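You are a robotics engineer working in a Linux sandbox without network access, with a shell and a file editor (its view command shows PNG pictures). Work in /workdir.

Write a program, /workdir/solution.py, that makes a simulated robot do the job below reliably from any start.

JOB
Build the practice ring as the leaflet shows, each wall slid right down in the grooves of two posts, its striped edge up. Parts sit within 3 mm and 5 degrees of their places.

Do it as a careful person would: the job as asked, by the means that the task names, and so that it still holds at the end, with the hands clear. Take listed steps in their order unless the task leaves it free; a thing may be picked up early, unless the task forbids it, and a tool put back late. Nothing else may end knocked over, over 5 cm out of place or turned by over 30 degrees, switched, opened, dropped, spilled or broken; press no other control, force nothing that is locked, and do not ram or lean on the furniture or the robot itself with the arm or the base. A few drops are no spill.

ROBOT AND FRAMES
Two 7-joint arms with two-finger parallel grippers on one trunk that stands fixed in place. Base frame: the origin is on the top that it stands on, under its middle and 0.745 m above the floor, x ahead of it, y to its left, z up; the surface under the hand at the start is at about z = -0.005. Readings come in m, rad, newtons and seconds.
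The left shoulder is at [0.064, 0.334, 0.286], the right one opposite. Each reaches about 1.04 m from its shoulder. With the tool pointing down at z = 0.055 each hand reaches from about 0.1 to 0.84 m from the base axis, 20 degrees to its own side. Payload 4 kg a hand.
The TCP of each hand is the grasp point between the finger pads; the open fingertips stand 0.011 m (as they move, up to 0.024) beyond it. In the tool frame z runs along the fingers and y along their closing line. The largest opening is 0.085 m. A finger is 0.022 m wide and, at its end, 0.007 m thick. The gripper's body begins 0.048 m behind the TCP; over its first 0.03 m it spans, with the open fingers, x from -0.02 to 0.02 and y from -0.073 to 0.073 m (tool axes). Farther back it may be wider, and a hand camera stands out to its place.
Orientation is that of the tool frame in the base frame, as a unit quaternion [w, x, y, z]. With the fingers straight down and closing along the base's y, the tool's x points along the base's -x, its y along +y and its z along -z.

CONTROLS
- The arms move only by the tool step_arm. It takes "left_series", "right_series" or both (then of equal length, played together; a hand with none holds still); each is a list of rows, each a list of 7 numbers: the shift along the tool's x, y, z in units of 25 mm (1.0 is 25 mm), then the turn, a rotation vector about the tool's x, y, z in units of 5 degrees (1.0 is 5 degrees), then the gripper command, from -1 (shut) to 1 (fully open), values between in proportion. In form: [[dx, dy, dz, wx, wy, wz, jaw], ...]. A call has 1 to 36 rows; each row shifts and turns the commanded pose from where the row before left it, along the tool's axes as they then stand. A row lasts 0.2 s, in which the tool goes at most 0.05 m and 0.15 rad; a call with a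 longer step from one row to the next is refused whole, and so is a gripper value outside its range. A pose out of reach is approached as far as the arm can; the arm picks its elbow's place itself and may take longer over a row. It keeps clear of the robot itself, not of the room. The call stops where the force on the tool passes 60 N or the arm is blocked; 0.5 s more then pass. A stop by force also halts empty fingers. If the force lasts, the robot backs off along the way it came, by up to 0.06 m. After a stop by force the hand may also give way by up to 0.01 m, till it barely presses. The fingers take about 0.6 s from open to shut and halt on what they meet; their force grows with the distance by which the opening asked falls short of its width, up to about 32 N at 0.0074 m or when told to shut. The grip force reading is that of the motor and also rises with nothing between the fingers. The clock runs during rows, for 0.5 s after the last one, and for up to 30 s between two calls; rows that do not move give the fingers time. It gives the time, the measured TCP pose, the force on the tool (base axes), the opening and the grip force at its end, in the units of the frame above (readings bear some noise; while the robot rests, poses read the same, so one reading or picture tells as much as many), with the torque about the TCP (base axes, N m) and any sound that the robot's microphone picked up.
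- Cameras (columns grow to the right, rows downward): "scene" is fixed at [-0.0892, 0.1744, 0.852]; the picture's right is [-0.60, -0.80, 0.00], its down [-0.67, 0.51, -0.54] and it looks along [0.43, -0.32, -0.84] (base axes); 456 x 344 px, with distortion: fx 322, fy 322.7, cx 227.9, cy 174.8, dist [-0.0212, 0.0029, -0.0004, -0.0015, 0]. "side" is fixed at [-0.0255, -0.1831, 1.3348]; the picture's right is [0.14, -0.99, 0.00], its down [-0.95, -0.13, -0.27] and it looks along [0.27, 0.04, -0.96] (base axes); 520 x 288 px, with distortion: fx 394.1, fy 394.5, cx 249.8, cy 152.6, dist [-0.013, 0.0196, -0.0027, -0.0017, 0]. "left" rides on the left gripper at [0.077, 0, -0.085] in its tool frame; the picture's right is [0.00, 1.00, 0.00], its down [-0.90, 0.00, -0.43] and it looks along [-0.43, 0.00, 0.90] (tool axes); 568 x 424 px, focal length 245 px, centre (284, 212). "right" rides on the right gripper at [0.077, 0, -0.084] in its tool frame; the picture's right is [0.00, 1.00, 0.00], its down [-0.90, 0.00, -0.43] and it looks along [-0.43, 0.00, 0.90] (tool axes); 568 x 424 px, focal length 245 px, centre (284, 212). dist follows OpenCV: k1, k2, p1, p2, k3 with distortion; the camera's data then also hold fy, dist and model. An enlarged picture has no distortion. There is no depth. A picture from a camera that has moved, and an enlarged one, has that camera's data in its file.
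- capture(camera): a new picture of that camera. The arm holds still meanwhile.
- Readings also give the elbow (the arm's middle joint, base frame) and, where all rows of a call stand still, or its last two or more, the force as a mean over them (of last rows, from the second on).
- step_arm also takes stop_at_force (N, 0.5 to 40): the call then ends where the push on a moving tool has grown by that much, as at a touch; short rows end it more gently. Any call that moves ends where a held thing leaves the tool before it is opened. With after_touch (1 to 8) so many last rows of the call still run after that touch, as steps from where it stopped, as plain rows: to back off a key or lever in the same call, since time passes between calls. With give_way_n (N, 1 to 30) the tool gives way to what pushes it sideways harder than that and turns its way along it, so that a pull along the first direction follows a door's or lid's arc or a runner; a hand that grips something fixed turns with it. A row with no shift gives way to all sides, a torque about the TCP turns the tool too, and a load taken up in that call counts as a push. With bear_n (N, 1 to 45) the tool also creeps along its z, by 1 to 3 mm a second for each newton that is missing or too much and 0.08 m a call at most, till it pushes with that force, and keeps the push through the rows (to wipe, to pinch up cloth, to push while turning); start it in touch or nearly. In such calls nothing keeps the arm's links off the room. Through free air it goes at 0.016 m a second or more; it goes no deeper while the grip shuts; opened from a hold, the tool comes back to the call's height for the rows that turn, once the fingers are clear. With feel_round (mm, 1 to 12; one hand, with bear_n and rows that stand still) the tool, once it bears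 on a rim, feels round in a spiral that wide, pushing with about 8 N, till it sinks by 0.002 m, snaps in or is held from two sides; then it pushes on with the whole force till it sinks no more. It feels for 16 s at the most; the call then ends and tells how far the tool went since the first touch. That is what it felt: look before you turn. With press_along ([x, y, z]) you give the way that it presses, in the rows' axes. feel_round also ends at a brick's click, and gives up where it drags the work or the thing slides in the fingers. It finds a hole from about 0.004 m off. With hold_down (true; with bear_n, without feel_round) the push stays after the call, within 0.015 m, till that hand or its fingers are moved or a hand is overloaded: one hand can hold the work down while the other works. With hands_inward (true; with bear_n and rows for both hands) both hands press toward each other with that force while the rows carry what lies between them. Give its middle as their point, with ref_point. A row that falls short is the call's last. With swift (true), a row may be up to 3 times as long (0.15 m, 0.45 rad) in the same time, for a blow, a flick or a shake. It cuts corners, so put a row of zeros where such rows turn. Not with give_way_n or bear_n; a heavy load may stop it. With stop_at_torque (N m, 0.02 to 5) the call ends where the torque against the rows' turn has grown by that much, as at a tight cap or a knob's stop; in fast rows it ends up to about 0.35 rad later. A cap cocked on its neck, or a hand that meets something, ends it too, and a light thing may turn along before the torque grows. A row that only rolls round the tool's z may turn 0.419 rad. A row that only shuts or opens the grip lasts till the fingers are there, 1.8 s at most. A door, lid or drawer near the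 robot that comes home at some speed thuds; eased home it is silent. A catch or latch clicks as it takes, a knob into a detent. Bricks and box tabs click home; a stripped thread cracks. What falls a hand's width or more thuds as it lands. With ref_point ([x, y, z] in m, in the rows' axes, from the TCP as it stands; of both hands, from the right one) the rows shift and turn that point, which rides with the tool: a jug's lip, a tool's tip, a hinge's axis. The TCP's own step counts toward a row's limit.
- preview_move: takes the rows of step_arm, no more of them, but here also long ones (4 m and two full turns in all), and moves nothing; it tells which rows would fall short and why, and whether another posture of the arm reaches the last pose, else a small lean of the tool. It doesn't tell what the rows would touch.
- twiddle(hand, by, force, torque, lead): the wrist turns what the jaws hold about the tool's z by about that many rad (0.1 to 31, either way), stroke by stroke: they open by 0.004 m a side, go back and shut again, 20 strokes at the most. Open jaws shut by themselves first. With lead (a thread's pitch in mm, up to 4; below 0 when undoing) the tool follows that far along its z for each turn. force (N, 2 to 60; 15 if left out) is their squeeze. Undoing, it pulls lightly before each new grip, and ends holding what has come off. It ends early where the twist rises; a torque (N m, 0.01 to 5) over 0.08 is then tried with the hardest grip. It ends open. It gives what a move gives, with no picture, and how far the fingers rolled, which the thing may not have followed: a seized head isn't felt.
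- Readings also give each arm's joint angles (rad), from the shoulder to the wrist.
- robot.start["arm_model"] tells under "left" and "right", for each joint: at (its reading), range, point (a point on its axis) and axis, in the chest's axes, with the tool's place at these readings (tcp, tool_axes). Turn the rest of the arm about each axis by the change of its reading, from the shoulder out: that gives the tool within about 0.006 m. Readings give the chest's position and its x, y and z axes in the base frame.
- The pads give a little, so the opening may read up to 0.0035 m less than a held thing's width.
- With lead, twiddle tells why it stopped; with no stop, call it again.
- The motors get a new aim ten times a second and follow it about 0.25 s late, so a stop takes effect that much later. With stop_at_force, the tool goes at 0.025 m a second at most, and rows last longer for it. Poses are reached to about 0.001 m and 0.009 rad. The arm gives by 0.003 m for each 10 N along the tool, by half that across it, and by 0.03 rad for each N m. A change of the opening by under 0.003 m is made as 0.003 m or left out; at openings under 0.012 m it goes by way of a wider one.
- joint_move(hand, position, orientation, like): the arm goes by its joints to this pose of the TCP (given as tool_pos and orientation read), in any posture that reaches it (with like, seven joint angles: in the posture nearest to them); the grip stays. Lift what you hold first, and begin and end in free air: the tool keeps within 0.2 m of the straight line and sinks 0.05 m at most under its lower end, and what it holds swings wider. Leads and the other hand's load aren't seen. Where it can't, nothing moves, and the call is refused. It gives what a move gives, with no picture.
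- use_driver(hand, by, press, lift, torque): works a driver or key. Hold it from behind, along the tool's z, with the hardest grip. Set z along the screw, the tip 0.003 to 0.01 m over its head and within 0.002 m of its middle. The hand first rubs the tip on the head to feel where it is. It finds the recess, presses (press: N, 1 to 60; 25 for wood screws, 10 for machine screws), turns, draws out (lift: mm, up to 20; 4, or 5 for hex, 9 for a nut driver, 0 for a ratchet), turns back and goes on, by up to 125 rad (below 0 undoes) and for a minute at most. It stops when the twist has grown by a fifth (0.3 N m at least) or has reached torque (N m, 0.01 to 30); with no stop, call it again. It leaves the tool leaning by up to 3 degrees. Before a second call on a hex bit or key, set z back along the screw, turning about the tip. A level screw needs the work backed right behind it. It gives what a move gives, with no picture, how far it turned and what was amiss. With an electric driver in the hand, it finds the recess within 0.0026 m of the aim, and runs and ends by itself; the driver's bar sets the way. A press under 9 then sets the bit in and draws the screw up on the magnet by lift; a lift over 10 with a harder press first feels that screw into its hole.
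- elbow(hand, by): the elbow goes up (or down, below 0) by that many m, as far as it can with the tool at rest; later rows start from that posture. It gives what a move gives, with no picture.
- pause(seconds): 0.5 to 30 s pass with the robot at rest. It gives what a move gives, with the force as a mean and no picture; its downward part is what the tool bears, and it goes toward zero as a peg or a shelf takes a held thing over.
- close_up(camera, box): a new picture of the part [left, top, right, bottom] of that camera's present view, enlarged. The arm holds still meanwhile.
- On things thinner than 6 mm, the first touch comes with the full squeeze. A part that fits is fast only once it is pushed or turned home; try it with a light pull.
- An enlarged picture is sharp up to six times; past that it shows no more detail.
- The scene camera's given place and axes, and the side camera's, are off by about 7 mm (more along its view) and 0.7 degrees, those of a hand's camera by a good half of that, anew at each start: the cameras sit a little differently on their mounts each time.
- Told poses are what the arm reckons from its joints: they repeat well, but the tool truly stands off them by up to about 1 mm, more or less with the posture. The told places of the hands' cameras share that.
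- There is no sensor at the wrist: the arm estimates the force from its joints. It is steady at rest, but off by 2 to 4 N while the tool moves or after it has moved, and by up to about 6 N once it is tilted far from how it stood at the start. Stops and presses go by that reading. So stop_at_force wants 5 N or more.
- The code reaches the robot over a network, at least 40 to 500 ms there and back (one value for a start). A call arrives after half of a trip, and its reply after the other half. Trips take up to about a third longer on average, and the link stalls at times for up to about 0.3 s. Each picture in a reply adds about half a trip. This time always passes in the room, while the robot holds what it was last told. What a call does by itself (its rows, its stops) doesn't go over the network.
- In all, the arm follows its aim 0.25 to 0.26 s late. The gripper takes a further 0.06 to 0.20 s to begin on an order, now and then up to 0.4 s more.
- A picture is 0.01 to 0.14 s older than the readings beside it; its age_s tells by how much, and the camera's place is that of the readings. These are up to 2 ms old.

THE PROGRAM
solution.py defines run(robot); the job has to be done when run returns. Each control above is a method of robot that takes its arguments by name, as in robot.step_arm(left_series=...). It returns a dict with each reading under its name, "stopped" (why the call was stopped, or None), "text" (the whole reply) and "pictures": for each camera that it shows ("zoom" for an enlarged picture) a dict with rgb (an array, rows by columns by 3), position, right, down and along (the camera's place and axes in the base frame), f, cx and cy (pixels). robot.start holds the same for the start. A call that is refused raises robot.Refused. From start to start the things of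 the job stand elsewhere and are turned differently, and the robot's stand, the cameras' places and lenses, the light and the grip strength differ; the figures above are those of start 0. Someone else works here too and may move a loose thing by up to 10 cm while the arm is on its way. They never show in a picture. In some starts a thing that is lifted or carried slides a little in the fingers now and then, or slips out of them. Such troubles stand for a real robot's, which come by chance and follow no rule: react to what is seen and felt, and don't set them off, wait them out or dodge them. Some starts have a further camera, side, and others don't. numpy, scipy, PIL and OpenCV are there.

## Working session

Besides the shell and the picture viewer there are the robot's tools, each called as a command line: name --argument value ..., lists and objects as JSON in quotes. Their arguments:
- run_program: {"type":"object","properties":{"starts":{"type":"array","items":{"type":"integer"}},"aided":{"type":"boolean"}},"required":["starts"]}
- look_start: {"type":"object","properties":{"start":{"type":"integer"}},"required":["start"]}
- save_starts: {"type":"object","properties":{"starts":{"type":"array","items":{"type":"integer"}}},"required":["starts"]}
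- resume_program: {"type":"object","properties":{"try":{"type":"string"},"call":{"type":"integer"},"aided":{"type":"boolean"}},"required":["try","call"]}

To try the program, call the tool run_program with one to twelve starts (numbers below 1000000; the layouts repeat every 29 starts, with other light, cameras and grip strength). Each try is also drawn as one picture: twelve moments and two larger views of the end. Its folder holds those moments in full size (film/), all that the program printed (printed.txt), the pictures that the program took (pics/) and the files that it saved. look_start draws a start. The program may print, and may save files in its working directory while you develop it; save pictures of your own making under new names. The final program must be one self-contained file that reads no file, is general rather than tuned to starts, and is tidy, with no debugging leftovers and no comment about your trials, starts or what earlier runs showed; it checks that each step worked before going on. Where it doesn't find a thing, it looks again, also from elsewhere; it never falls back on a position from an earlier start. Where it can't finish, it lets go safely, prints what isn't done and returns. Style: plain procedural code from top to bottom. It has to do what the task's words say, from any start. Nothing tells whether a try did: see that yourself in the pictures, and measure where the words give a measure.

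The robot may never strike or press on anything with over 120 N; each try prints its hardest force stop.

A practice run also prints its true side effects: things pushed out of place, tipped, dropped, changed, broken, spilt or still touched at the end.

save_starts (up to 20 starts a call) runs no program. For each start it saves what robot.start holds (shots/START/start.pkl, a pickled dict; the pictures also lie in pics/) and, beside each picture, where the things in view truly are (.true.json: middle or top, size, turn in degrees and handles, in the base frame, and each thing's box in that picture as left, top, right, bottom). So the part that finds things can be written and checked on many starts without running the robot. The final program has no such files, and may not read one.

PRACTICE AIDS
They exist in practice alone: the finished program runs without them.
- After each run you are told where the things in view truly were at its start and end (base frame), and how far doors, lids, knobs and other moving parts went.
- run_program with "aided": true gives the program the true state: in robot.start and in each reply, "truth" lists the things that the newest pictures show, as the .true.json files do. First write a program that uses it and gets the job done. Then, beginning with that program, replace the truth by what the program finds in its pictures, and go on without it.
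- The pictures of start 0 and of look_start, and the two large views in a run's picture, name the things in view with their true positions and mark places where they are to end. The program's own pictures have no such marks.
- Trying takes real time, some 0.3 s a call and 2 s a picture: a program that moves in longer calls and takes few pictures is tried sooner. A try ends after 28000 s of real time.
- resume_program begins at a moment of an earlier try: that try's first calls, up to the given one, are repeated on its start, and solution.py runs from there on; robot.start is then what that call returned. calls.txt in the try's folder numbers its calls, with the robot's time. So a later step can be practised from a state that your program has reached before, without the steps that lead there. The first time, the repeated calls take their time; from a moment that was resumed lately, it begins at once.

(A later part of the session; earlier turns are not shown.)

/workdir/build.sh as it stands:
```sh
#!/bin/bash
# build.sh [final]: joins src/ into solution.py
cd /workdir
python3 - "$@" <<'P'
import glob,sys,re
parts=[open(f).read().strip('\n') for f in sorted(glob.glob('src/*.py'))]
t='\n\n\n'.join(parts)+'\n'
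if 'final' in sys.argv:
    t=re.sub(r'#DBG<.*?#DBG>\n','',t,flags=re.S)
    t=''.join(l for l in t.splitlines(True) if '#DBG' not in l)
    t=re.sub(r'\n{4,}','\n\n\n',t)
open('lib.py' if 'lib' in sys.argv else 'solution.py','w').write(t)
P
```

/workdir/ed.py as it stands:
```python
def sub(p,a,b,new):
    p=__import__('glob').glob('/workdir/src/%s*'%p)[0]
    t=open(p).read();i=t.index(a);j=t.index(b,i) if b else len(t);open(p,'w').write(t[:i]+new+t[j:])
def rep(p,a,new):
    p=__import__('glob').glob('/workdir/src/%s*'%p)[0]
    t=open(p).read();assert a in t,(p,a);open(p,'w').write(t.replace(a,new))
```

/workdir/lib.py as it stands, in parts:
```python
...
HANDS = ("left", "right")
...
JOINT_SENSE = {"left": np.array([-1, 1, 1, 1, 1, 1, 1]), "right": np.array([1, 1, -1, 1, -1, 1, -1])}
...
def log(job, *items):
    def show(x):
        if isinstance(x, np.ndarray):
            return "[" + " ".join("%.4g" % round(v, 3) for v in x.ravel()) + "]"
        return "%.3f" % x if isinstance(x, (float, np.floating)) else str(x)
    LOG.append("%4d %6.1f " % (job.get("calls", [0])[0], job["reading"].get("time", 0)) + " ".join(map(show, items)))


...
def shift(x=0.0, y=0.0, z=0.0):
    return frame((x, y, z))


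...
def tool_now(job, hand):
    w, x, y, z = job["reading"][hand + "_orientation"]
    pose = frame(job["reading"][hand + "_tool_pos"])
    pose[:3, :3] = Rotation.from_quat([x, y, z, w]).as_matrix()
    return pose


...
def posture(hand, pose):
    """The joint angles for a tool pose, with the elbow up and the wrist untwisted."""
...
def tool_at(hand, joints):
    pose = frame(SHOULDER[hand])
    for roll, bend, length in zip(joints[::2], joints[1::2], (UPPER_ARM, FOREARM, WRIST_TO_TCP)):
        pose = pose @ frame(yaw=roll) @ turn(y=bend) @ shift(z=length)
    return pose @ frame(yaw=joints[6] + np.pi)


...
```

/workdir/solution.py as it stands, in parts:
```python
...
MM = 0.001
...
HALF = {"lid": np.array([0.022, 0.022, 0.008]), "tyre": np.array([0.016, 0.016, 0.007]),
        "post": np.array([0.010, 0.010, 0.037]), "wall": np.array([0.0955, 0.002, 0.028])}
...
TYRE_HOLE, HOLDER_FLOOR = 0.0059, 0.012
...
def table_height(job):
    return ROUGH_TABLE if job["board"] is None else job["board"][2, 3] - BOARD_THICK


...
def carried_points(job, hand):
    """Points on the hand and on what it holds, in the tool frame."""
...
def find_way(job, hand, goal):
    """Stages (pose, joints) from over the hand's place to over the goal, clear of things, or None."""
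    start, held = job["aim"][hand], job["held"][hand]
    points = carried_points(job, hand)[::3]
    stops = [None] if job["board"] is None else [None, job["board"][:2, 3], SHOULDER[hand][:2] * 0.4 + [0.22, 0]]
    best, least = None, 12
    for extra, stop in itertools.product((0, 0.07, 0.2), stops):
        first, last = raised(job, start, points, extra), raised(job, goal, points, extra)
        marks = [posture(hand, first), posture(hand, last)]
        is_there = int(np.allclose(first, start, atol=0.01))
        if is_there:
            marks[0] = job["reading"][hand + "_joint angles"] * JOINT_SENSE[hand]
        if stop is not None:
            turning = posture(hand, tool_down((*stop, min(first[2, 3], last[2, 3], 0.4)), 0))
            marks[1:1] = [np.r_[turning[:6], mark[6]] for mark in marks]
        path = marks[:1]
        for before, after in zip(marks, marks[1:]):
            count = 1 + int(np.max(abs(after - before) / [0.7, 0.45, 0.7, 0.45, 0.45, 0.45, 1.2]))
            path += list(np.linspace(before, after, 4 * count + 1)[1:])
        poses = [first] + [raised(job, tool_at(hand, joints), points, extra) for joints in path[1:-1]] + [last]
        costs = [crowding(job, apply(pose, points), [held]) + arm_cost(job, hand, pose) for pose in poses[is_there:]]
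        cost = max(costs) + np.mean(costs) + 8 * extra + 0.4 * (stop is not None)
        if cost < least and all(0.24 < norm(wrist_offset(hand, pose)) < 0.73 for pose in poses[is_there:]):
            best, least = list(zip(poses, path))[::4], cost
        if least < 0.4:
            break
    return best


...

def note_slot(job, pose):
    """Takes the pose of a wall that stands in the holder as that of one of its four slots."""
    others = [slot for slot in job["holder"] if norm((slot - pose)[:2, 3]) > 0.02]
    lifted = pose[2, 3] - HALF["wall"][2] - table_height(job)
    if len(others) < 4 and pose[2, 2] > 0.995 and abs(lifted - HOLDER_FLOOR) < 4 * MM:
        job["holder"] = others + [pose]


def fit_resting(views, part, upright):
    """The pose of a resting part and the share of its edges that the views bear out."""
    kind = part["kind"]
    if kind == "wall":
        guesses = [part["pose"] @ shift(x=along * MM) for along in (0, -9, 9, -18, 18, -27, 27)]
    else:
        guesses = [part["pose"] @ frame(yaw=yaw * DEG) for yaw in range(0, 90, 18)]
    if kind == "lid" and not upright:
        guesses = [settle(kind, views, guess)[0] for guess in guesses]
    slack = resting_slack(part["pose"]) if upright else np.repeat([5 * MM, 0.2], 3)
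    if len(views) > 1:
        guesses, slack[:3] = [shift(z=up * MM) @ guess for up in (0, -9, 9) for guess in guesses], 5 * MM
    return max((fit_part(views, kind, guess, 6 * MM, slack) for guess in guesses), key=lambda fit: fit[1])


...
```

```bash
cd /workdir && sed -n '1,/^ 163/p' runs/022_start99/log.txt | cut -c1-150 | grep -v noted | head -24; sed -n '/^ 607/,$p' runs/022_start99/log.txt | grep -v " board \| 91\] \| 84.5\] \|fallen" | cut -c1-150 | head -110
```

```text
  37   72.9 calibrated right 5 2.065 [-2.68 -3.92 5.04 0.32 -0.37 0.09] [265.6 -49.64 11.82 0.13 0.14 -98.27]
  65  122.9 calibrated left 5 1.926 [-2.51 1.93 0.92 0.44 0.18 0.1] [266.2 -50 12.76 0.05 0.06 -98.26]
  71  136.9 inspect lid left 1 1.000 [429 130.9 3.09 0 -0 -21.25]
  76  141.8 inspect tyre left 1 0.812 [352.2 226.2 2.12 0 -0 0]
  81  146.6 inspect post left 1 1.000 [294.2 195.5 32.22 0 -0 -16.43]
  81  146.6 no way right [0.168 0.153 0.116] [1.132 0.545 0 1.947 0.773 0.52 -1.618]
  81  146.6 no way right [0.209 0.194 0.116] [1.051 0.746 0 1.513 0.544 0.956 -1.902]
  81  146.6 no way right [0.225 0.25 0.116] [1.1 1.015 0 0.922 0.391 1.425 -2.142]
  81  146.6 no way right [0.149 0.187 0.114] [1.028 0.654 0 2.073 -1.526 -0.668 0.606]
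  81  146.6 no way right [0.175 0.213 0.114] [0.959 0.852 0 1.542 0.929 1.074 -2.263]
  87  157.0 inspect post left 1 0.992 [109.2 251.1 31.58 0 -0.01 48.59]
  93  168.5 inspect post left 1 1.000 [147 154 32.34 -0 0.01 27.26]
  98  174.4 inspect post left 1 1.000 [337.8 122.2 32.04 0 -0 -32.04]
 105  185.4 inspect wall left 1 0.968 [235 -338.4 35.39 0 0 168.8]
 115  201.0 inspect wall left 2 0.908 [234.5 -338.4 34.1 -0.01 -0.02 168.8]
 124  215.9 inspect wall left 1 0.978 [255.8 -232.3 35.32 -0 -0 168.8]
 130  227.2 inspect wall left 2 0.938 [255.4 -232.3 34.11 -0.02 -0.02 168.8]
 137  243.7 inspect wall left 1 1.000 [248.9 -267.4 35.34 0 -0.01 168.7]
 145  260.5 inspect wall left 2 0.957 [248.5 -267.3 34.41 -0.01 -0.03 168.7]
 152  275.4 inspect wall left 1 1.000 [241.9 -303.1 35.07 0 0 168.7]
 163  293.6 inspect wall left 2 0.924 [241.7 -303 34.35 -0.02 -0.02 168.7]
 607 1161.4 short left the force on the tool changed by as much as was asked [5.76 0.33 36.74 0.22 0.52 0.16]
 607 1161.4 bring [0 -100 26] off [-0.14 -0.23 37.29 0.2 -0.52 0.19] [-1.3 -1.2 0.6 0.38 -0.15 -0.26]
 614 1182.9 short left the force on the tool changed by as much as was asked [10.07 2.28 31.01 -0.12 0.34 0.35]
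 621 1191.3 inspect wall left 1 0.215 [279.5 -242.2 56.4 -0.29 -0.78 -11.54]
 652 1235.2 noted wall [263.9 -204.6 12.81 -124.2 11.76 -6.43]
 664 1255.8 inspect wall left 2 0.669 [263.6 -204.9 12.36 -123.1 11.75 -6.51]
 672 1273.5 inspect wall left 3 0.748 [263.6 -204.9 12.38 -123.3 11.75 -6.49]
 672 1273.5 PLAN wall wall 4 right 1.035 [241.7 -303 34.35 -0.02 -0.02 168.7] [-17 0 29 0 168 0]
 683 1323.5 sight wall 0.989 [0.64 -1.17 -0.76 0 0.01 -0.4]
 686 1327.4 sight wall 0.819 [0.92 0.08 0.03 -0 -0 -0.01]
 687 1329.1 gripped 0.004 0.004 [2.5 -0.3 0.5 0.07 0.43 0.13]
 688 1329.1 sight wall 0.525 [-0.34 -0.08 -0.49 0.08 -0.13 -0.25]
 700 1358.0 bring [-100 0 26] off [0.46 0.29 1.24 0.12 -0.15 0.02] [2 0.8 2.4 -0.18 0.43 0.03]
 710 1379.4 misfit wall 4 0.910 [0.51 0 0.59 0 -0.27 0]
 710 1379.4 PLAN wall wall 1 right 1.372 [234.5 -338.4 34.1 -0.01 -0.02 168.8] [-17 0 29 0 168 0]
 715 1420.1 sight wall 0.949 [0.54 -1.34 -0.63 0 0.01 -0.43]
 718 1424.0 sight wall 0.840 [0.8 0.11 0.01 0 -0 0.02]
 719 1425.8 gripped 0.004 0.004 [0.7 -0.2 -0.3 -0.03 0.21 0.05]
 720 1425.8 sight wall 0.550 [0.07 -0.43 -0.23 0.04 -0.06 -0.16]
 729 1447.0 bring [0 -100 26] off [1.35 -0.49 1.47 -0.07 -0.28 -0.08] [0.1 -2.3 2.7 -0.16 0.04 0.17]
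 736 1457.0 misfit wall 1 0.853 [-0.01 0 0.55 0 -0.12 0]
 736 1457.0 DROP drag wall left 0.629 [-0.045 0 0] [263.6 -204.9 12.38 -123.3 11.75 -6.49]
 749 1513.5 short left the force on the tool changed by as much as was asked [0.01 -0.04 7.63 0.11 -0.11 -0.11]
 750 1517.2 short left None [2.48 1.92 -10.02 -0.57 0.23 0.11]
 764 1542.0 inspect wall left 2 0.496 [229.2 -201.6 3.25 -115.7 8.63 -5.35]
 772 1559.7 inspect wall left 3 0.723 [229 -203.8 4.71 -100.9 7.54 -6.16]
 772 1559.7 DROP drag wall left 1.002 [-0.045 0 0] [229 -203.8 4.71 -100.9 7.54 -6.16]
 779 1606.8 short left the force on the tool changed by as much as was asked [-0.29 0.14 6.27 -0.01 0.16 -0.02]
 793 1629.4 inspect wall left 2 0.310 [260.2 -208 -11.59 -85.5 7.43 -6.22]
 801 1646.8 inspect wall left 3 0.644 [199.8 -207.1 3.17 -104.3 6.22 -4.76]
 801 1646.8 DROP drag wall left 1.248 [-0.042 0.015 0] [199.8 -207.1 3.17 -104.3 6.22 -4.76]
 808 1691.2 short left the force on the tool changed by as much as was asked [0.2 0.1 8.25 0.06 -0.1 -0.25]
 822 1715.2 inspect wall left 2 0.219 [213.4 -208.2 16.13 -115.7 -1.92 -9.74]
 834 1741.4 inspect wall left 3 0.192 [177.9 -210.1 2.88 -100.2 6.83 -4.52]
 861 1785.7 noted wall [143.8 -189.2 -3.42 -89.12 5.67 -5.47]
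 873 1806.3 inspect wall left 2 0.934 [143.6 -189.8 -2.24 -89.63 5.38 -5.96]
 879 1814.0 inspect wall left 3 0.773 [143.5 -189.5 -3.29 -89.05 5.51 -5.63]
 879 1814.0 PLAN wall None pass left 10.640 [143.5 -189.5 -3.29 -89.05 5.51 -5.63] [-50 -18 0 0 127 127]
 889 1865.9 sight wall 0.813 [0.44 -0.57 -0.66 -0.01 -0.05 0.03]
 892 1871.4 sight wall 0.758 [0.46 -0.07 -0.18 -0 0 -0.01]
 893 1873.6 gripped 0.056 0.056 [-0.4 -2.6 -1.6 0.62 -0.06 -0.15]
 894 1873.6 sight wall 0.702 [0.43 0.11 -0.05 -0.02 0.06 -0.16]
 895 1876.7 PLAN pass wall 3 right 4.453 [280 120 145.7 0.2 68.86 -166.3]
 907 1910.2 sight wall 0.890 [0.57 0.96 -0.54 -0.02 -0.07 0.06]
 910 1916.4 gripped 0.004 0.004 [1.5 -1 0 0.1 0.06 0.05]
 913 1920.0 sight wall 1.000 [-0.11 -0.46 -0.53 -0.38 0.05 -0.13]
 919 1932.5 refused right [0.273 0.081 0.378] [0.78 0.115 0 1.821 0.609 0.935 -2.207] it found no way there; nothing moved
 920 1932.5 preview 5 right hand would fall short: row 2, 3, 4, 5 (row 2: joint 6, 7 at its end (1 is at the shoulder); short by 0.008 m and 0.087 rad
 922 1937.8 refused right [0.277 -0.041 0.388] [1.44 0.071 -1.129 2.026 0.795 1.199 1.049] it found no way there; nothing moved
 924 1940.3 refused right [0.273 -0.112 0.361] [1.074 -0.038 -0.846 2.017 0.595 1.279 0.043] it found no way there; nothing moved
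 926 1943.1 refused right [0.263 -0.186 0.376] [0.707 -0.147 -0.564 2.009 0.394 1.359 -0.963] it found no way there; nothing moved
 928 1945.9 refused right [0.247 -0.262 0.377] [0.341 -0.257 -0.282 2 0.194 1.438 -1.969] it found no way there; nothing moved
 930 1948.6 refused right [0.222 -0.336 0.353] [-0.026 -0.366 0 1.991 -0.007 1.518 -2.974] it found no way there; nothing moved
 931 1948.6 preview 8 right hand would fall short: row 8 (row 8: joint 3, 7 at its end (1 is at the shoulder); short by 0.01 m and 0.105 rad; another 
 933 1952.7 refused right [0.248 -0.331 0.216] [1.173 0.143 -1.39 2.192 0.169 1.187 -1.133] it found no way there; nothing moved
 939 1967.1 short right None [-1.34 0.37 38.29 -0.14 0.31 0.25]
 948 1980.2 inspect wall right 1 0.772 [260.7 -338.4 88.93 0.18 0.28 -10.57]
 954 1988.7 inspect wall right 2 0.313 [256.6 -337.6 89.29 0.18 0.27 -10.56]
 987 2045.5 noted wall [285.9 -344.6 33.62 0 0 172.5]
 987 2045.5 noted wall [381.9 -128.6 33.62 0 0 79.5]
 993 2054.3 inspect wall right 1 0.899 [259.3 -339 33.61 0 -0 169]
 999 2062.2 inspect wall right 2 0.667 [259.6 -339.4 37.54 0.01 -0.01 176.6]
 999 2062.2 PLAN wall wall 3 right 2.851 [259.6 -339.4 37.54 0.01 -0.01 176.6] [-17 0 29 0 168 0]
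1003 2073.1 sight wall 0.161 [-2.58 -0.23 -0.01 0 -0 -0.51]
1009 2084.1 inspect wall right 1 0.258 [245.5 -338.9 36.69 0.01 -0.01 176.4]
1037 2127.3 noted wall [263.6 -339.4 33.43 0 0 168]
1043 2137.4 inspect wall right 1 0.946 [263.3 -339.6 34.69 0 0 168.9]
1049 2145.9 inspect wall right 2 0.391 [263.3 -339.6 34.7 0.01 -0 169]
1055 2155.2 inspect wall right 3 0.460 [279.7 -342.7 37.36 0.02 -0 171.7]
1062 2170.3 inspect wall right 4 0.365 [253 -337.3 42.48 0.02 -0 171.7]
1067 2177.2 inspect wall right 5 0.380 [255.7 -338.1 40.96 0.04 0 171.5]
1067 2177.2 noted wall [264.6 -338.8 37.52 11.66 -4.53 168.7]
1080 2204.8 inspect wall right 2 0.997 [264.3 -339.8 37.19 11.81 -2.47 168.8]
1087 2219.6 inspect wall right 3 0.883 [264.4 -340.7 36.97 12.03 -0.17 168.9]
1087 2219.6 PLAN wall wall 3 right 2.660 [264.4 -340.7 36.97 12.03 -0.17 168.9] [-40 0 25 0 180 0]
1092 2235.6 sight wall 0.942 [1.87 -0.54 -0.57 -0.02 0.01 -0.01]
1095 2239.8 sight wall 0.753 [0.1 -0.07 0.65 0.03 0 -0.02]
1096 2241.5 gripped 0.004 0.004 [2 0.6 -1.2 -0.01 0.33 0.14]
1097 2241.5 sight wall 0.300 [0.54 -0.18 -0.08 0.04 -0.05 -0.06]
1106 2267.9 short right the force on the tool changed by as much as was asked [-0.62 -0.2 41.97 0.24 -0.51 -0.01]
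1106 2267.9 bring [0 100 26] off [-0.47 0.12 41.63 0.24 0.51 -0.01] [0.2 0.2 1.1 0.08 0.01 0.03]
1131 2321.9 inspect wall right 2 1.000 [264.4 -340.2 36.71 11.74 -2.7 168.7]
1138 2336.5 inspect wall right 3 0.924 [264.5 -340.6 36.76 11.89 -1.35 168.7]
1138 2336.5 PLAN wall wall 3 left 2.952 [264.5 -340.6 36.76 11.89 -1.35 168.7] [-7 0 29 -0 -168 -0]
1150 2362.4 sight wall 1.000 [-0.77 0.46 0.1 -0.08 0 -0.01]
1153 2366.2 sight wall 0.864 [-0.04 0.14 0.07 -0.05 0 0.05]
1154 2367.9 gripped 0.004 0.004 [-2.1 -2.1 -0.6 0.54 -0.29 0.08]
1155 2367.9 sight wall 0.875 [-0 0.13 0.32 -0.05 0.02 0.03]
1169 2400.9 bring [0 100 26] off [-0.88 -0.01 1.09 -0.03 0.22 0.09] [-0.7 -0.6 2 0.28 0.21 0.21]
1178 2413.6 misfit wall 3 0.919 [0.54 0 1.13 0 0.07 0]
1183 2419.1 misfit the lid 1.000 [0.29 -0.03 0.7 0.1 0.26 0.24]
1185 2419.1 misfit the tyre 0.623 [0.37 -0.08 0.84 0.05 -0.1 0]
1187 2419.1 misfit post 1 0.000 [0 0 0 -0 0 0]
1189 2419.1 misfit post 2 0.000 [0 0 0 -0 -0 -0]
1191 2419.1 misfit post 3 0.764 [0.1 -0.41 0.12 0 0 -0.02]
1193 2419.1 misfit post 4 0.674 [0 -0.36 0.69 0.01 0 -0.03]
1195 2419.1 misfit wall 1 0.000 [-0 0 0 0 -0 -0]
1197 2419.1 misfit wall 2 0.937 [1.06 0 -0.56 0 0.2 0]
1199 2419.1 misfit wall 3 0.896 [0.34 -0 1.86 0 0.1 0]
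1201 2419.1 misfit wall 4 0.969 [-0.45 0 0 0 0.82 0]
1203 2419.1 misfit post 1 0.250 [0.09 -0.24 11.89 -0.01 -0 0.13]
1209 2436.0 misfit post 1 0.725 [0.3 -0.55 -0.03 0.02 0.01 0.1]
1211 2436.0 misfit post 2 0.325 [-0.34 0.63 0.53 -0.02 -0.01 -0.35]
1217 2444.9 misfit post 2 0.720 [-0.49 0.4 0.04 -0.01 -0.01 0.02]
1222 2450.2 misfit wall 1 0.900 [-0.23 0 1 0 -0.14 -0]
1229 2463.1 misfit wall 3 0.915 [0.56 0 1.1 0 0.04 0]
```

```bash
cd /workdir && sed -n 908,922p runs/022_start99/calls.txt | tr '\n' '|'; cat > /tmp/h.py <<'E'

def run(robot):
    np.set_printoptions(precision=3, suppress=True)
    job = {"reading": robot.start}
    for h in HANDS:
        print(h, robot.start[h + "_joint angles"] * JOINT_SENSE[h], posture(h, tool_now(job, h)), tool_now(job, h)[:3, 3])
    def go(j, dz=0):
        pose = shift(z=dz) @ tool_at("right", np.array(j))
        x, y, z, w = Rotation.from_matrix(pose[:3, :3]).as_quat().tolist()
        try:
            r = robot.joint_move(hand="right", position=pose[:3, 3].tolist(), orientation=[w, x, y, z], like=(np.array(j) * JOINT_SENSE["right"]).tolist())
            print("ok", np.array(j), pose[:3, 3], r["right_joint angles"] * JOINT_SENSE["right"]); return r["right_joint angles"] * JOINT_SENSE["right"]
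        except robot.Refused as e:
            print("refused", np.array(j), pose[:3, 3], e)
    j = robot.start["right_joint angles"] * JOINT_SENSE["right"]
    for d in ([-.366, -.109, .283, 0, -.2, .08, -1], [-.366, 0, .283, 0, 0, 0, 0], [0, -.109, 0, 0, 0, 0, 0], [0, 0, 0, 0, 0, 0, -1], [-.1, 0, 0, 0, 0, 0, 0], [-1.2, 0, 1.2, 0, 0, 0, 0]):
        k = go(j + d)
        j = j if k is None else k
E
cat lib.py /tmp/h.py > solution.py
```

```text
908 1910.6 s preview_move|909 1914.9 s step_arm|910 1916.4 s step_arm|911 1917.6 s step_arm|912 1920.0 s step_arm|913 1920.2 s capture|914 1921.2 s step_arm|915 1923.1 s joint_move|916 1925.1 s joint_move|917 1927.2 s joint_move|918 1928.3 s step_arm|919 1932.5 s step_arm|920 1932.9 s preview_move|921 1934.4 s step_arm|922 1937.8 s joint_move|
```

resume_program --try "022_start99" --call 919

```text
start 99: the program ran to its end; ended at 1948 s after 6 calls; force stops 0; side effects: pr wall1 is still touched; picture: runs/023_start99/film.png
truly, at the start (base frame, m): practice ring board middle [0.266, -0.051, 0.015], turned -98.0 degrees; corner post middle [0.146, 0.153, 0.032], turned 27.0 degrees; ring wall middle [0.256, -0.233, 0.035], turned -11.0 degrees; corner post middle [0.109, 0.251, 0.032], turned 139.0 degrees; ring wall middle [0.249, -0.268, 0.035], turned -11.0 degrees; corner post middle [0.338, 0.122, 0.032], turned 58.0 degrees; ring wall middle [0.242, -0.303, 0.035], turned -11.0 degrees; corner post middle [0.294, 0.195, 0.032], turned 164.0 degrees; ring wall middle [0.235, -0.339, 0.035], turned -11.0 degrees; pit lid middle [0.429, 0.13, 0.003], turned 69.0 degrees; small yellow tyre middle [0.352, 0.226, 0.002], turned 94.0 degrees; leaflet middle [0.53, -0.071, 0.127], turned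 -102.0 degrees; wall holder middle [0.246, -0.286, 0.008], turned -101.0 degrees; steel thumb nut middle [0.418, 0.282, 0.002], turned 76.0 degrees
truly, at the end (base frame, m): practice ring board middle [0.266, -0.051, 0.015], turned -98.0 degrees; corner post middle [0.379, 0.034, 0.036], turned 172.0 degrees; ring wall middle [0.252, -0.149, 0.041], turned 172.0 degrees; corner post middle [0.181, 0.063, 0.036], turned -98.0 degrees; ring wall middle [0.291, -0.056, 0.318], turned 112.0 degrees; corner post middle [0.153, -0.135, 0.036], turned -8.0 degrees; ring wall middle [0.28, 0.048, 0.041], turned 171.0 degrees; corner post middle [0.351, -0.163, 0.036], turned 82.0 degrees; ring wall middle [0.167, -0.036, 0.041], turned 82.0 degrees; pit lid middle [0.321, -0.059, 0.007], turned -8.0 degrees; small yellow tyre middle [0.275, 0.008, 0.02], turned -2.0 degrees; leaflet middle [0.53, -0.071, 0.127], turned -102.0 degrees; wall holder middle [0.226, -0.305, 0.008], turned -96.0 degrees
left [-0.607 -0.194 -0.007  0.986 -0.01   1.569  0.01 ] [-0.632 -0.195  0.     0.989  0.004  1.565 -0.001] [0.351 0.118 0.7  ]
right [ 2.173  0.29  -1.693  2.044  1.196  1.04   3.061] [ 0.803  0.05   0.     2.015  0.908  0.671 -2.955] [0.267 0.102 0.339]
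ok [ 1.807  0.181 -1.41   2.044  0.996  1.12   2.061] [0.272 0.023 0.316] [ 1.874  0.072 -1.414  2.068  0.894  1.037  2.135]
ok [ 1.508  0.072 -1.131  2.068  0.894  1.037  2.135] [ 0.295 -0.011  0.312] [ 1.606  0.007 -1.203  2.094  0.831  0.997  2.176]
ok [ 1.606 -0.102 -1.203  2.094  0.831  0.997  2.176] [ 0.288 -0.029  0.345] [ 1.524 -0.147 -1.117  2.115  0.787  0.988  2.203]
ok [ 1.524 -0.147 -1.117  2.115  0.787  0.988  1.203] [ 0.281 -0.041  0.345] [ 1.419 -0.173 -1.028  2.143  0.775  0.988  1.199]
ok [ 1.319 -0.173 -1.028  2.143  0.775  0.988  1.199] [ 0.301 -0.074  0.344] [ 1.283 -0.209 -0.997  2.168  0.747  0.981  1.208]
ok [ 0.083 -0.209  0.203  2.168  0.747  0.981  1.208] [ 0.291 -0.079  0.331] [ 0.089 -0.201  0.188  2.161  0.745  0.99   1.201]
```

```bash
cd /workdir && grep -H " refused [lr]" runs/*/log.txt | python3 -c "
import sys,re
from lib import *
np.set_printoptions(precision=3,suppress=True,linewidth=200)
for l in sys.stdin:
    m=re.search(r'runs/(\S+)/log.txt: *(\d+).*refused (\w+) \[(.*?)\] \[(.*?)\] (.*)',l)
    p=np.array(m[4].split(),float);j=np.array(m[5].split(),float)
    print(m[1],m[2],m[3],p,j,(p-tool_at(m[3],j)[:3,3])[2].round(3),m[6][:20])
" | head -40
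cat > /tmp/h.py <<'E'

def run(robot):
    np.set_printoptions(precision=3, suppress=True)
    def go(j, dz=0, like=True):
        pose = shift(z=dz) @ tool_at("right", np.array(j))
        x, y, z, w = Rotation.from_matrix(pose[:3, :3]).as_quat().tolist()
        kw = dict(like=(np.array(j if like is True else posture("right", pose)) * JOINT_SENSE["right"]).tolist()) if like else {}
        try:
            r = robot.joint_move(hand="right", position=pose[:3, 3].tolist(), orientation=[w, x, y, z], **kw)
            print("ok", like, np.array(j), pose[:3, 3], r["right_joint angles"] * JOINT_SENSE["right"]); return True
        except robot.Refused as e:
            print("refused", like, np.array(j), pose[:3, 3])
    go([1.807, 0.181, -1.41, 2.035, 0.996, 1.12, 2.055], .065)
    for j, dz in (([1.44, 0.071, -1.129, 2.026, 0.795, 1.199, 1.049], .06), ([1.074, -0.038, -0.846, 2.017, 0.595, 1.279, 0.043], .02), ([0.707, -0.147, -0.564, 2.009, 0.394, 1.359, -0.963], .02)):
        go(j, dz) or go(j, dz, "nominal") or go(j, dz, None) or go(j, 0)
E
cat lib.py /tmp/h.py > solution.py
```

```text
Traceback (most recent call last):
  File "<string>", line 7, in <module>
    p=np.array(m[4].split(),float);j=np.array(m[5].split(),float)
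               ~^^^
TypeError: 'NoneType' object is not subscriptable
```

resume_program --try "022_start99" --call 919

```text
start 99: the program ran to its end; ended at 1948 s after 4 calls; force stops 0; side effects: pr wall1 is still touched; picture: runs/024_start99/film.png
truly, at the start (base frame, m): practice ring board middle [0.266, -0.051, 0.015], turned -98.0 degrees; corner post middle [0.146, 0.153, 0.032], turned 27.0 degrees; ring wall middle [0.256, -0.233, 0.035], turned -11.0 degrees; corner post middle [0.109, 0.251, 0.032], turned 139.0 degrees; ring wall middle [0.249, -0.268, 0.035], turned -11.0 degrees; corner post middle [0.338, 0.122, 0.032], turned 58.0 degrees; ring wall middle [0.242, -0.303, 0.035], turned -11.0 degrees; corner post middle [0.294, 0.195, 0.032], turned 164.0 degrees; ring wall middle [0.235, -0.339, 0.035], turned -11.0 degrees; pit lid middle [0.429, 0.13, 0.003], turned 69.0 degrees; small yellow tyre middle [0.352, 0.226, 0.002], turned 94.0 degrees; leaflet middle [0.53, -0.071, 0.127], turned -102.0 degrees; wall holder middle [0.246, -0.286, 0.008], turned -101.0 degrees; steel thumb nut middle [0.418, 0.282, 0.002], turned 76.0 degrees
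truly, at the end (base frame, m): practice ring board middle [0.266, -0.051, 0.015], turned -98.0 degrees; corner post middle [0.379, 0.034, 0.036], turned 172.0 degrees; ring wall middle [0.252, -0.149, 0.041], turned 172.0 degrees; corner post middle [0.181, 0.063, 0.036], turned -98.0 degrees; ring wall middle [0.253, -0.185, 0.325], turned -126.0 degrees; corner post middle [0.153, -0.135, 0.036], turned -8.0 degrees; ring wall middle [0.28, 0.048, 0.041], turned 171.0 degrees; corner post middle [0.351, -0.163, 0.036], turned 82.0 degrees; ring wall middle [0.167, -0.036, 0.041], turned 82.0 degrees; pit lid middle [0.321, -0.059, 0.007], turned -8.0 degrees; small yellow tyre middle [0.275, 0.008, 0.02], turned -2.0 degrees; wall holder middle [0.226, -0.305, 0.008], turned -96.0 degrees; leaflet middle [0.53, -0.071, 0.127], turned -102.0 degrees
ok True [ 1.807  0.181 -1.41   2.035  0.996  1.12   2.055] [0.275 0.025 0.383] [ 1.511 -0.073 -0.906  1.899  0.672  1.059  2.457]
ok True [ 1.44   0.071 -1.129  2.026  0.795  1.199  1.049] [ 0.278 -0.041  0.376] [ 1.477 -0.101 -1.03   1.897  0.6    1.243  1.349]
ok True [ 1.074 -0.038 -0.846  2.017  0.595  1.279  0.043] [ 0.273 -0.111  0.343] [ 1.021 -0.089 -0.771  1.983  0.552  1.323  0.115]
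ok True [ 0.707 -0.147 -0.564  2.009  0.394  1.359 -0.963] [ 0.263 -0.186  0.35 ] [ 0.744 -0.182 -0.579  1.965  0.368  1.419 -0.906]
```

```bash
cd /workdir && python3 - <<'E'
from ed import *
rep('60','''        if is_there:
            marks[0] = job["reading"][hand + "_joint angles"] * JOINT_SENSE[hand]
''','''        if is_there or abs(joints_now[6] - marks[0][6]) > np.pi / 2:
            marks[0] = joints_now
''')
rep('60','''    points = carried_points(job, hand)[::3]
''','''    points, joints_now = carried_points(job, hand)[::3], job["reading"][hand + "_joint angles"] * JOINT_SENSE[hand]
''')
sub('70','def note_slot','\n\ndef fit_resting','''def note_slot(job, pose):
    """Takes the pose of a wall that stands in the holder as that of a slot, unless that slot is known."""
    apart = [abs((inv(slot) @ pose)[1, 3]) for slot in job["holder"]]
    others = [slot for slot, gap in zip(job["holder"], apart) if gap > 0.02]
    lifted = pose[2, 3] - HALF["wall"][2] - table_height(job)
    if len(others) < 4 and min(apart, default=1) > 3 * MM and pose[2, 2] > 0.995 and abs(lifted - HOLDER_FLOOR) < 4 * MM:
        job["holder"] = others + [pose]
''')
E
./build.sh final; python3 -c "import solution"; wc solution.py; awk 'length>120' solution.py | wc -l; awk 'length>130' solution.py | wc -l; grep -n "log(\|job_debug\|record(\|pickle\|open(" solution.py | head; python3 - <<'E'
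import ast,collections,re
s=open('/workdir/solution.py').read();t=ast.parse(s)
loads=collections.Counter(n.id for n in ast.walk(t) if isinstance(n,ast.Name) and isinstance(n.ctx,ast.Load))
for n in t.body:
    names=[n.name] if isinstance(n,ast.FunctionDef) else [x.id for x in ast.walk(n) if isinstance(x,ast.Name) and isinstance(x.ctx,ast.Store)] if isinstance(n,ast.Assign) else [a.asname or a.name for a in n.names] if isinstance(n,(ast.Import,ast.ImportFrom)) else []
    for k in names:
        if not loads[k]: print('unused',k)
    if isinstance(n,ast.FunctionDef):
        L={x.id for x in ast.walk(n) if isinstance(x,ast.Name) and isinstance(x.ctx,ast.Load)}
        S={x.id for x in ast.walk(n) if isinstance(x,ast.Name) and isinstance(x.ctx,ast.Store)}|{a.arg for a in n.args.args}
        if S-L-{'_'}: print(n.name,S-L-{'_'})
import builtins
allS={x.id for x in ast.walk(t) if isinstance(x,ast.Name) and isinstance(x.ctx,ast.Store)}|{x.arg for x in ast.walk(t) if isinstance(x,ast.arg)}|{x.name for x in ast.walk(t) if isinstance(x,ast.FunctionDef)}|{a.asname or a.name for n in t.body if isinstance(n,(ast.Import,ast.ImportFrom)) for a in n.names}
print('undefined',set(loads)-allS-set(dir(builtins)))
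E
grep -n '.\{121,\}' src/*.py | grep -v "#DBG\|05_dbg" | sed 's/^src\/\(..\)[^:]*/\1/'
```

```text
 1913 11935 94036 solution.py
34
7
309:    logs = np.log(np.asarray(rgb, np.float32) + 4)
939:    seen = [(middle, np.clip(np.log(value / 0.1 + 1e-6), -1, 1)) for middle, value in seen if value is not None]
unused WHITE
spot_walls {'count'}
unused run
undefined {'refusal'}
30:116:    return np.vstack([line_edge(middle + half * (out - along), middle + half * (out + along), out, inside, outside, spacing)
50:118:        tried_turns = Rotation.from_rotvec(step * chance.normal(0, 0.5, places.shape) * chance.random((len(places), 1))).as_matrix() @ turns
50:158:    return anneal(chance.choice(grid[space > 0.6], 1200), Rotation.from_quat(chance.normal(size=(1200, 4))).as_matrix(), rate, 0.42)
50:182:        return sum(sample(mask, pixels(view, points)) for view, mask in zip(views, masks)) @ weights - 5 * outside - 0.1 * turns[:, 2, 0] ** 2
50:207:    return np.median(np.vstack([sample(view["hues"], pixels(view, ring))[sample(view["open"], pixels(view, ring)) > 0.99]
50:286:        if norm(np.maximum(abs((middle - pose[:3, 3]) @ pose[:3, :3]) - half, 0)) - rounding - spread < min(least, 0.04):
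50:288:            least = min(least, np.min(norm(np.maximum(beyond, 0), axis=1) + np.minimum(beyond.max(axis=1), 0)) - rounding)
55:45:    return [frame(yaw=k * np.pi / 2) @ turn(x=flip) for flip in (0, np.pi) for k in range(0, 4, 2 if kind == "wall" else 1)]
55:116:        sites += [(0.0073 * out + 0.037 * end * UP, out, across, end * UP), (0.01 * out + 0.031 * end * UP, UP, across, out),
60:31:    return np.inf if mast < 0.065 else 3 * ramp(-mast, -0.13, -0.06) + 50 * max(0, 0.1 - clutter_distance(job, links + 0.06 * UP))
60:137:        lying = [(-side * (0.008 - 0.011 * np.cos(pitch)), up, 0.2 + 20 * abs(up - 0.006)) for up in (0.006, 0.024, -0.022)]
60:153:            tips = turn(x=np.pi / 2 + roll) @ tool_down((along, 0, 0.002 - depth - HALF["wall"][2] * abs(np.sin(roll))), 0, pitch)
60:164:        found += [(tool_down((along, 0, up), 0, pitch), 2 * HALF[kind][1], cost) for along, up, cost in tip_places(kind, pitch)]
60:166:        for lean, up in ((0, -0.006), (-15, -0.005), (15, -0.005), (-30, -0.003), (30, -0.003), (-45, -0.001), (45, -0.001)):
60:168:    spins = [turn(x=flip) @ frame(yaw=yaw * DEG) for flip in (0, np.pi) for yaw in range(0, 360, {"tyre": 30, "wall": 180}.get(kind, 90))]
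60:201:    loose = [(other["pose"], HALF[other["kind"]], 0) for other in job["parts"] if not other["seated"] and other is not part]
60:215:            found.append({"cost": cost, "hand": hand, "part": part, "grip": grip, "place": place, "goal": goal, "tool": tool})
60:234:            for plan in placings(job, first["hand"], first["part"], first["grip"], free[id(first["part"])], known, first["cost"])]
60:252:        places.append(new_place(f"post {k + 1}", "post", frame((*corner, HALF["post"][2] - HOLE_DEPTH), k * np.pi / 2), HOLE_DEPTH))
60:265:    return [new_place(None, kind, frame((x, y, HALF[kind][2]), yaw * DEG)) for yaw in range(0, 360 if kind == "post" else 90, 45)]
60:276:    plan = cheapest(best[row][column] for row, column in zip(*linear_sum_assignment([[plan["cost"] for plan in row] for row in best])))
60:298:    points = np.vstack([apply(tool, hand_points(0.06)[::4]) for tool in tools.values()] + [box_corners(HALF[part["kind"]])])
60:324:                plan = cheapest([plan, {"cost": back["cost"] + 6, "hand": taker, "part": part, "grip": grip, "place": None}])
70:120:        striped = [option for option in options[:1 + (len(views) > 2)] if any(shows_stripes(view, option) for view in views)]
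70:131:    if len(others) < 4 and min(apart, default=1) > 3 * MM and pose[2, 2] > 0.995 and abs(lifted - HOLDER_FLOOR) < 4 * MM:
70:189:        job["parts"].append({"kind": kind, "pose": pose, "tumbled": tumbled, "real": False, "measured": False, "seated": False})
80:29:    return follow(job, hand, glide(start, away, 0.012) + glide(away, raised(job, away, carried_points(job, hand)), 0.012), rest=1)
80:97:                    and norm((part["pose"] @ grip["pose"] - tool)[:3, 3]) < 3 * MM and close_on(job, hand, grip["width"])):
80:112:        if not (plan["cost"] < NO_PLAN and travel(job, giver, plan["meeting"] @ inv(in_hand)) and measure_held(job, giver)):
80:153:    for aside in np.array([(0, 0), (0, 0), (0, 0.9), (0, -0.9), (1, 0), (-1, 0), (0, 1.8), (0, -1.8), (2, 0), (-2, 0)]) * MM:
80:214:        cost = sum(hold_cost(job, hand, pose, 0, part, known) for pose in (tool @ shift(z=-BACK_OFF), shift(*way) @ tool))
80:239:    fits = [fit_part([view], part["kind"], shift(z=high * MM) @ proper, 3 * MM, np.array(slack) / 1000) for high in (0, 3, 6, 10)]
80:250:    tools = [job["board"] @ place["pose"] @ tool_down(spot, k * np.pi / 2) @ shift(z=-fingertip(opening)) for k in range(4)]
90:12:        parked = frame(SHOULDER[hand] * [1, 1, 0], np.arctan2(outward[1], outward[0])) @ tool_down((0.36, 0, 0.7), np.pi, 45 * DEG)
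```

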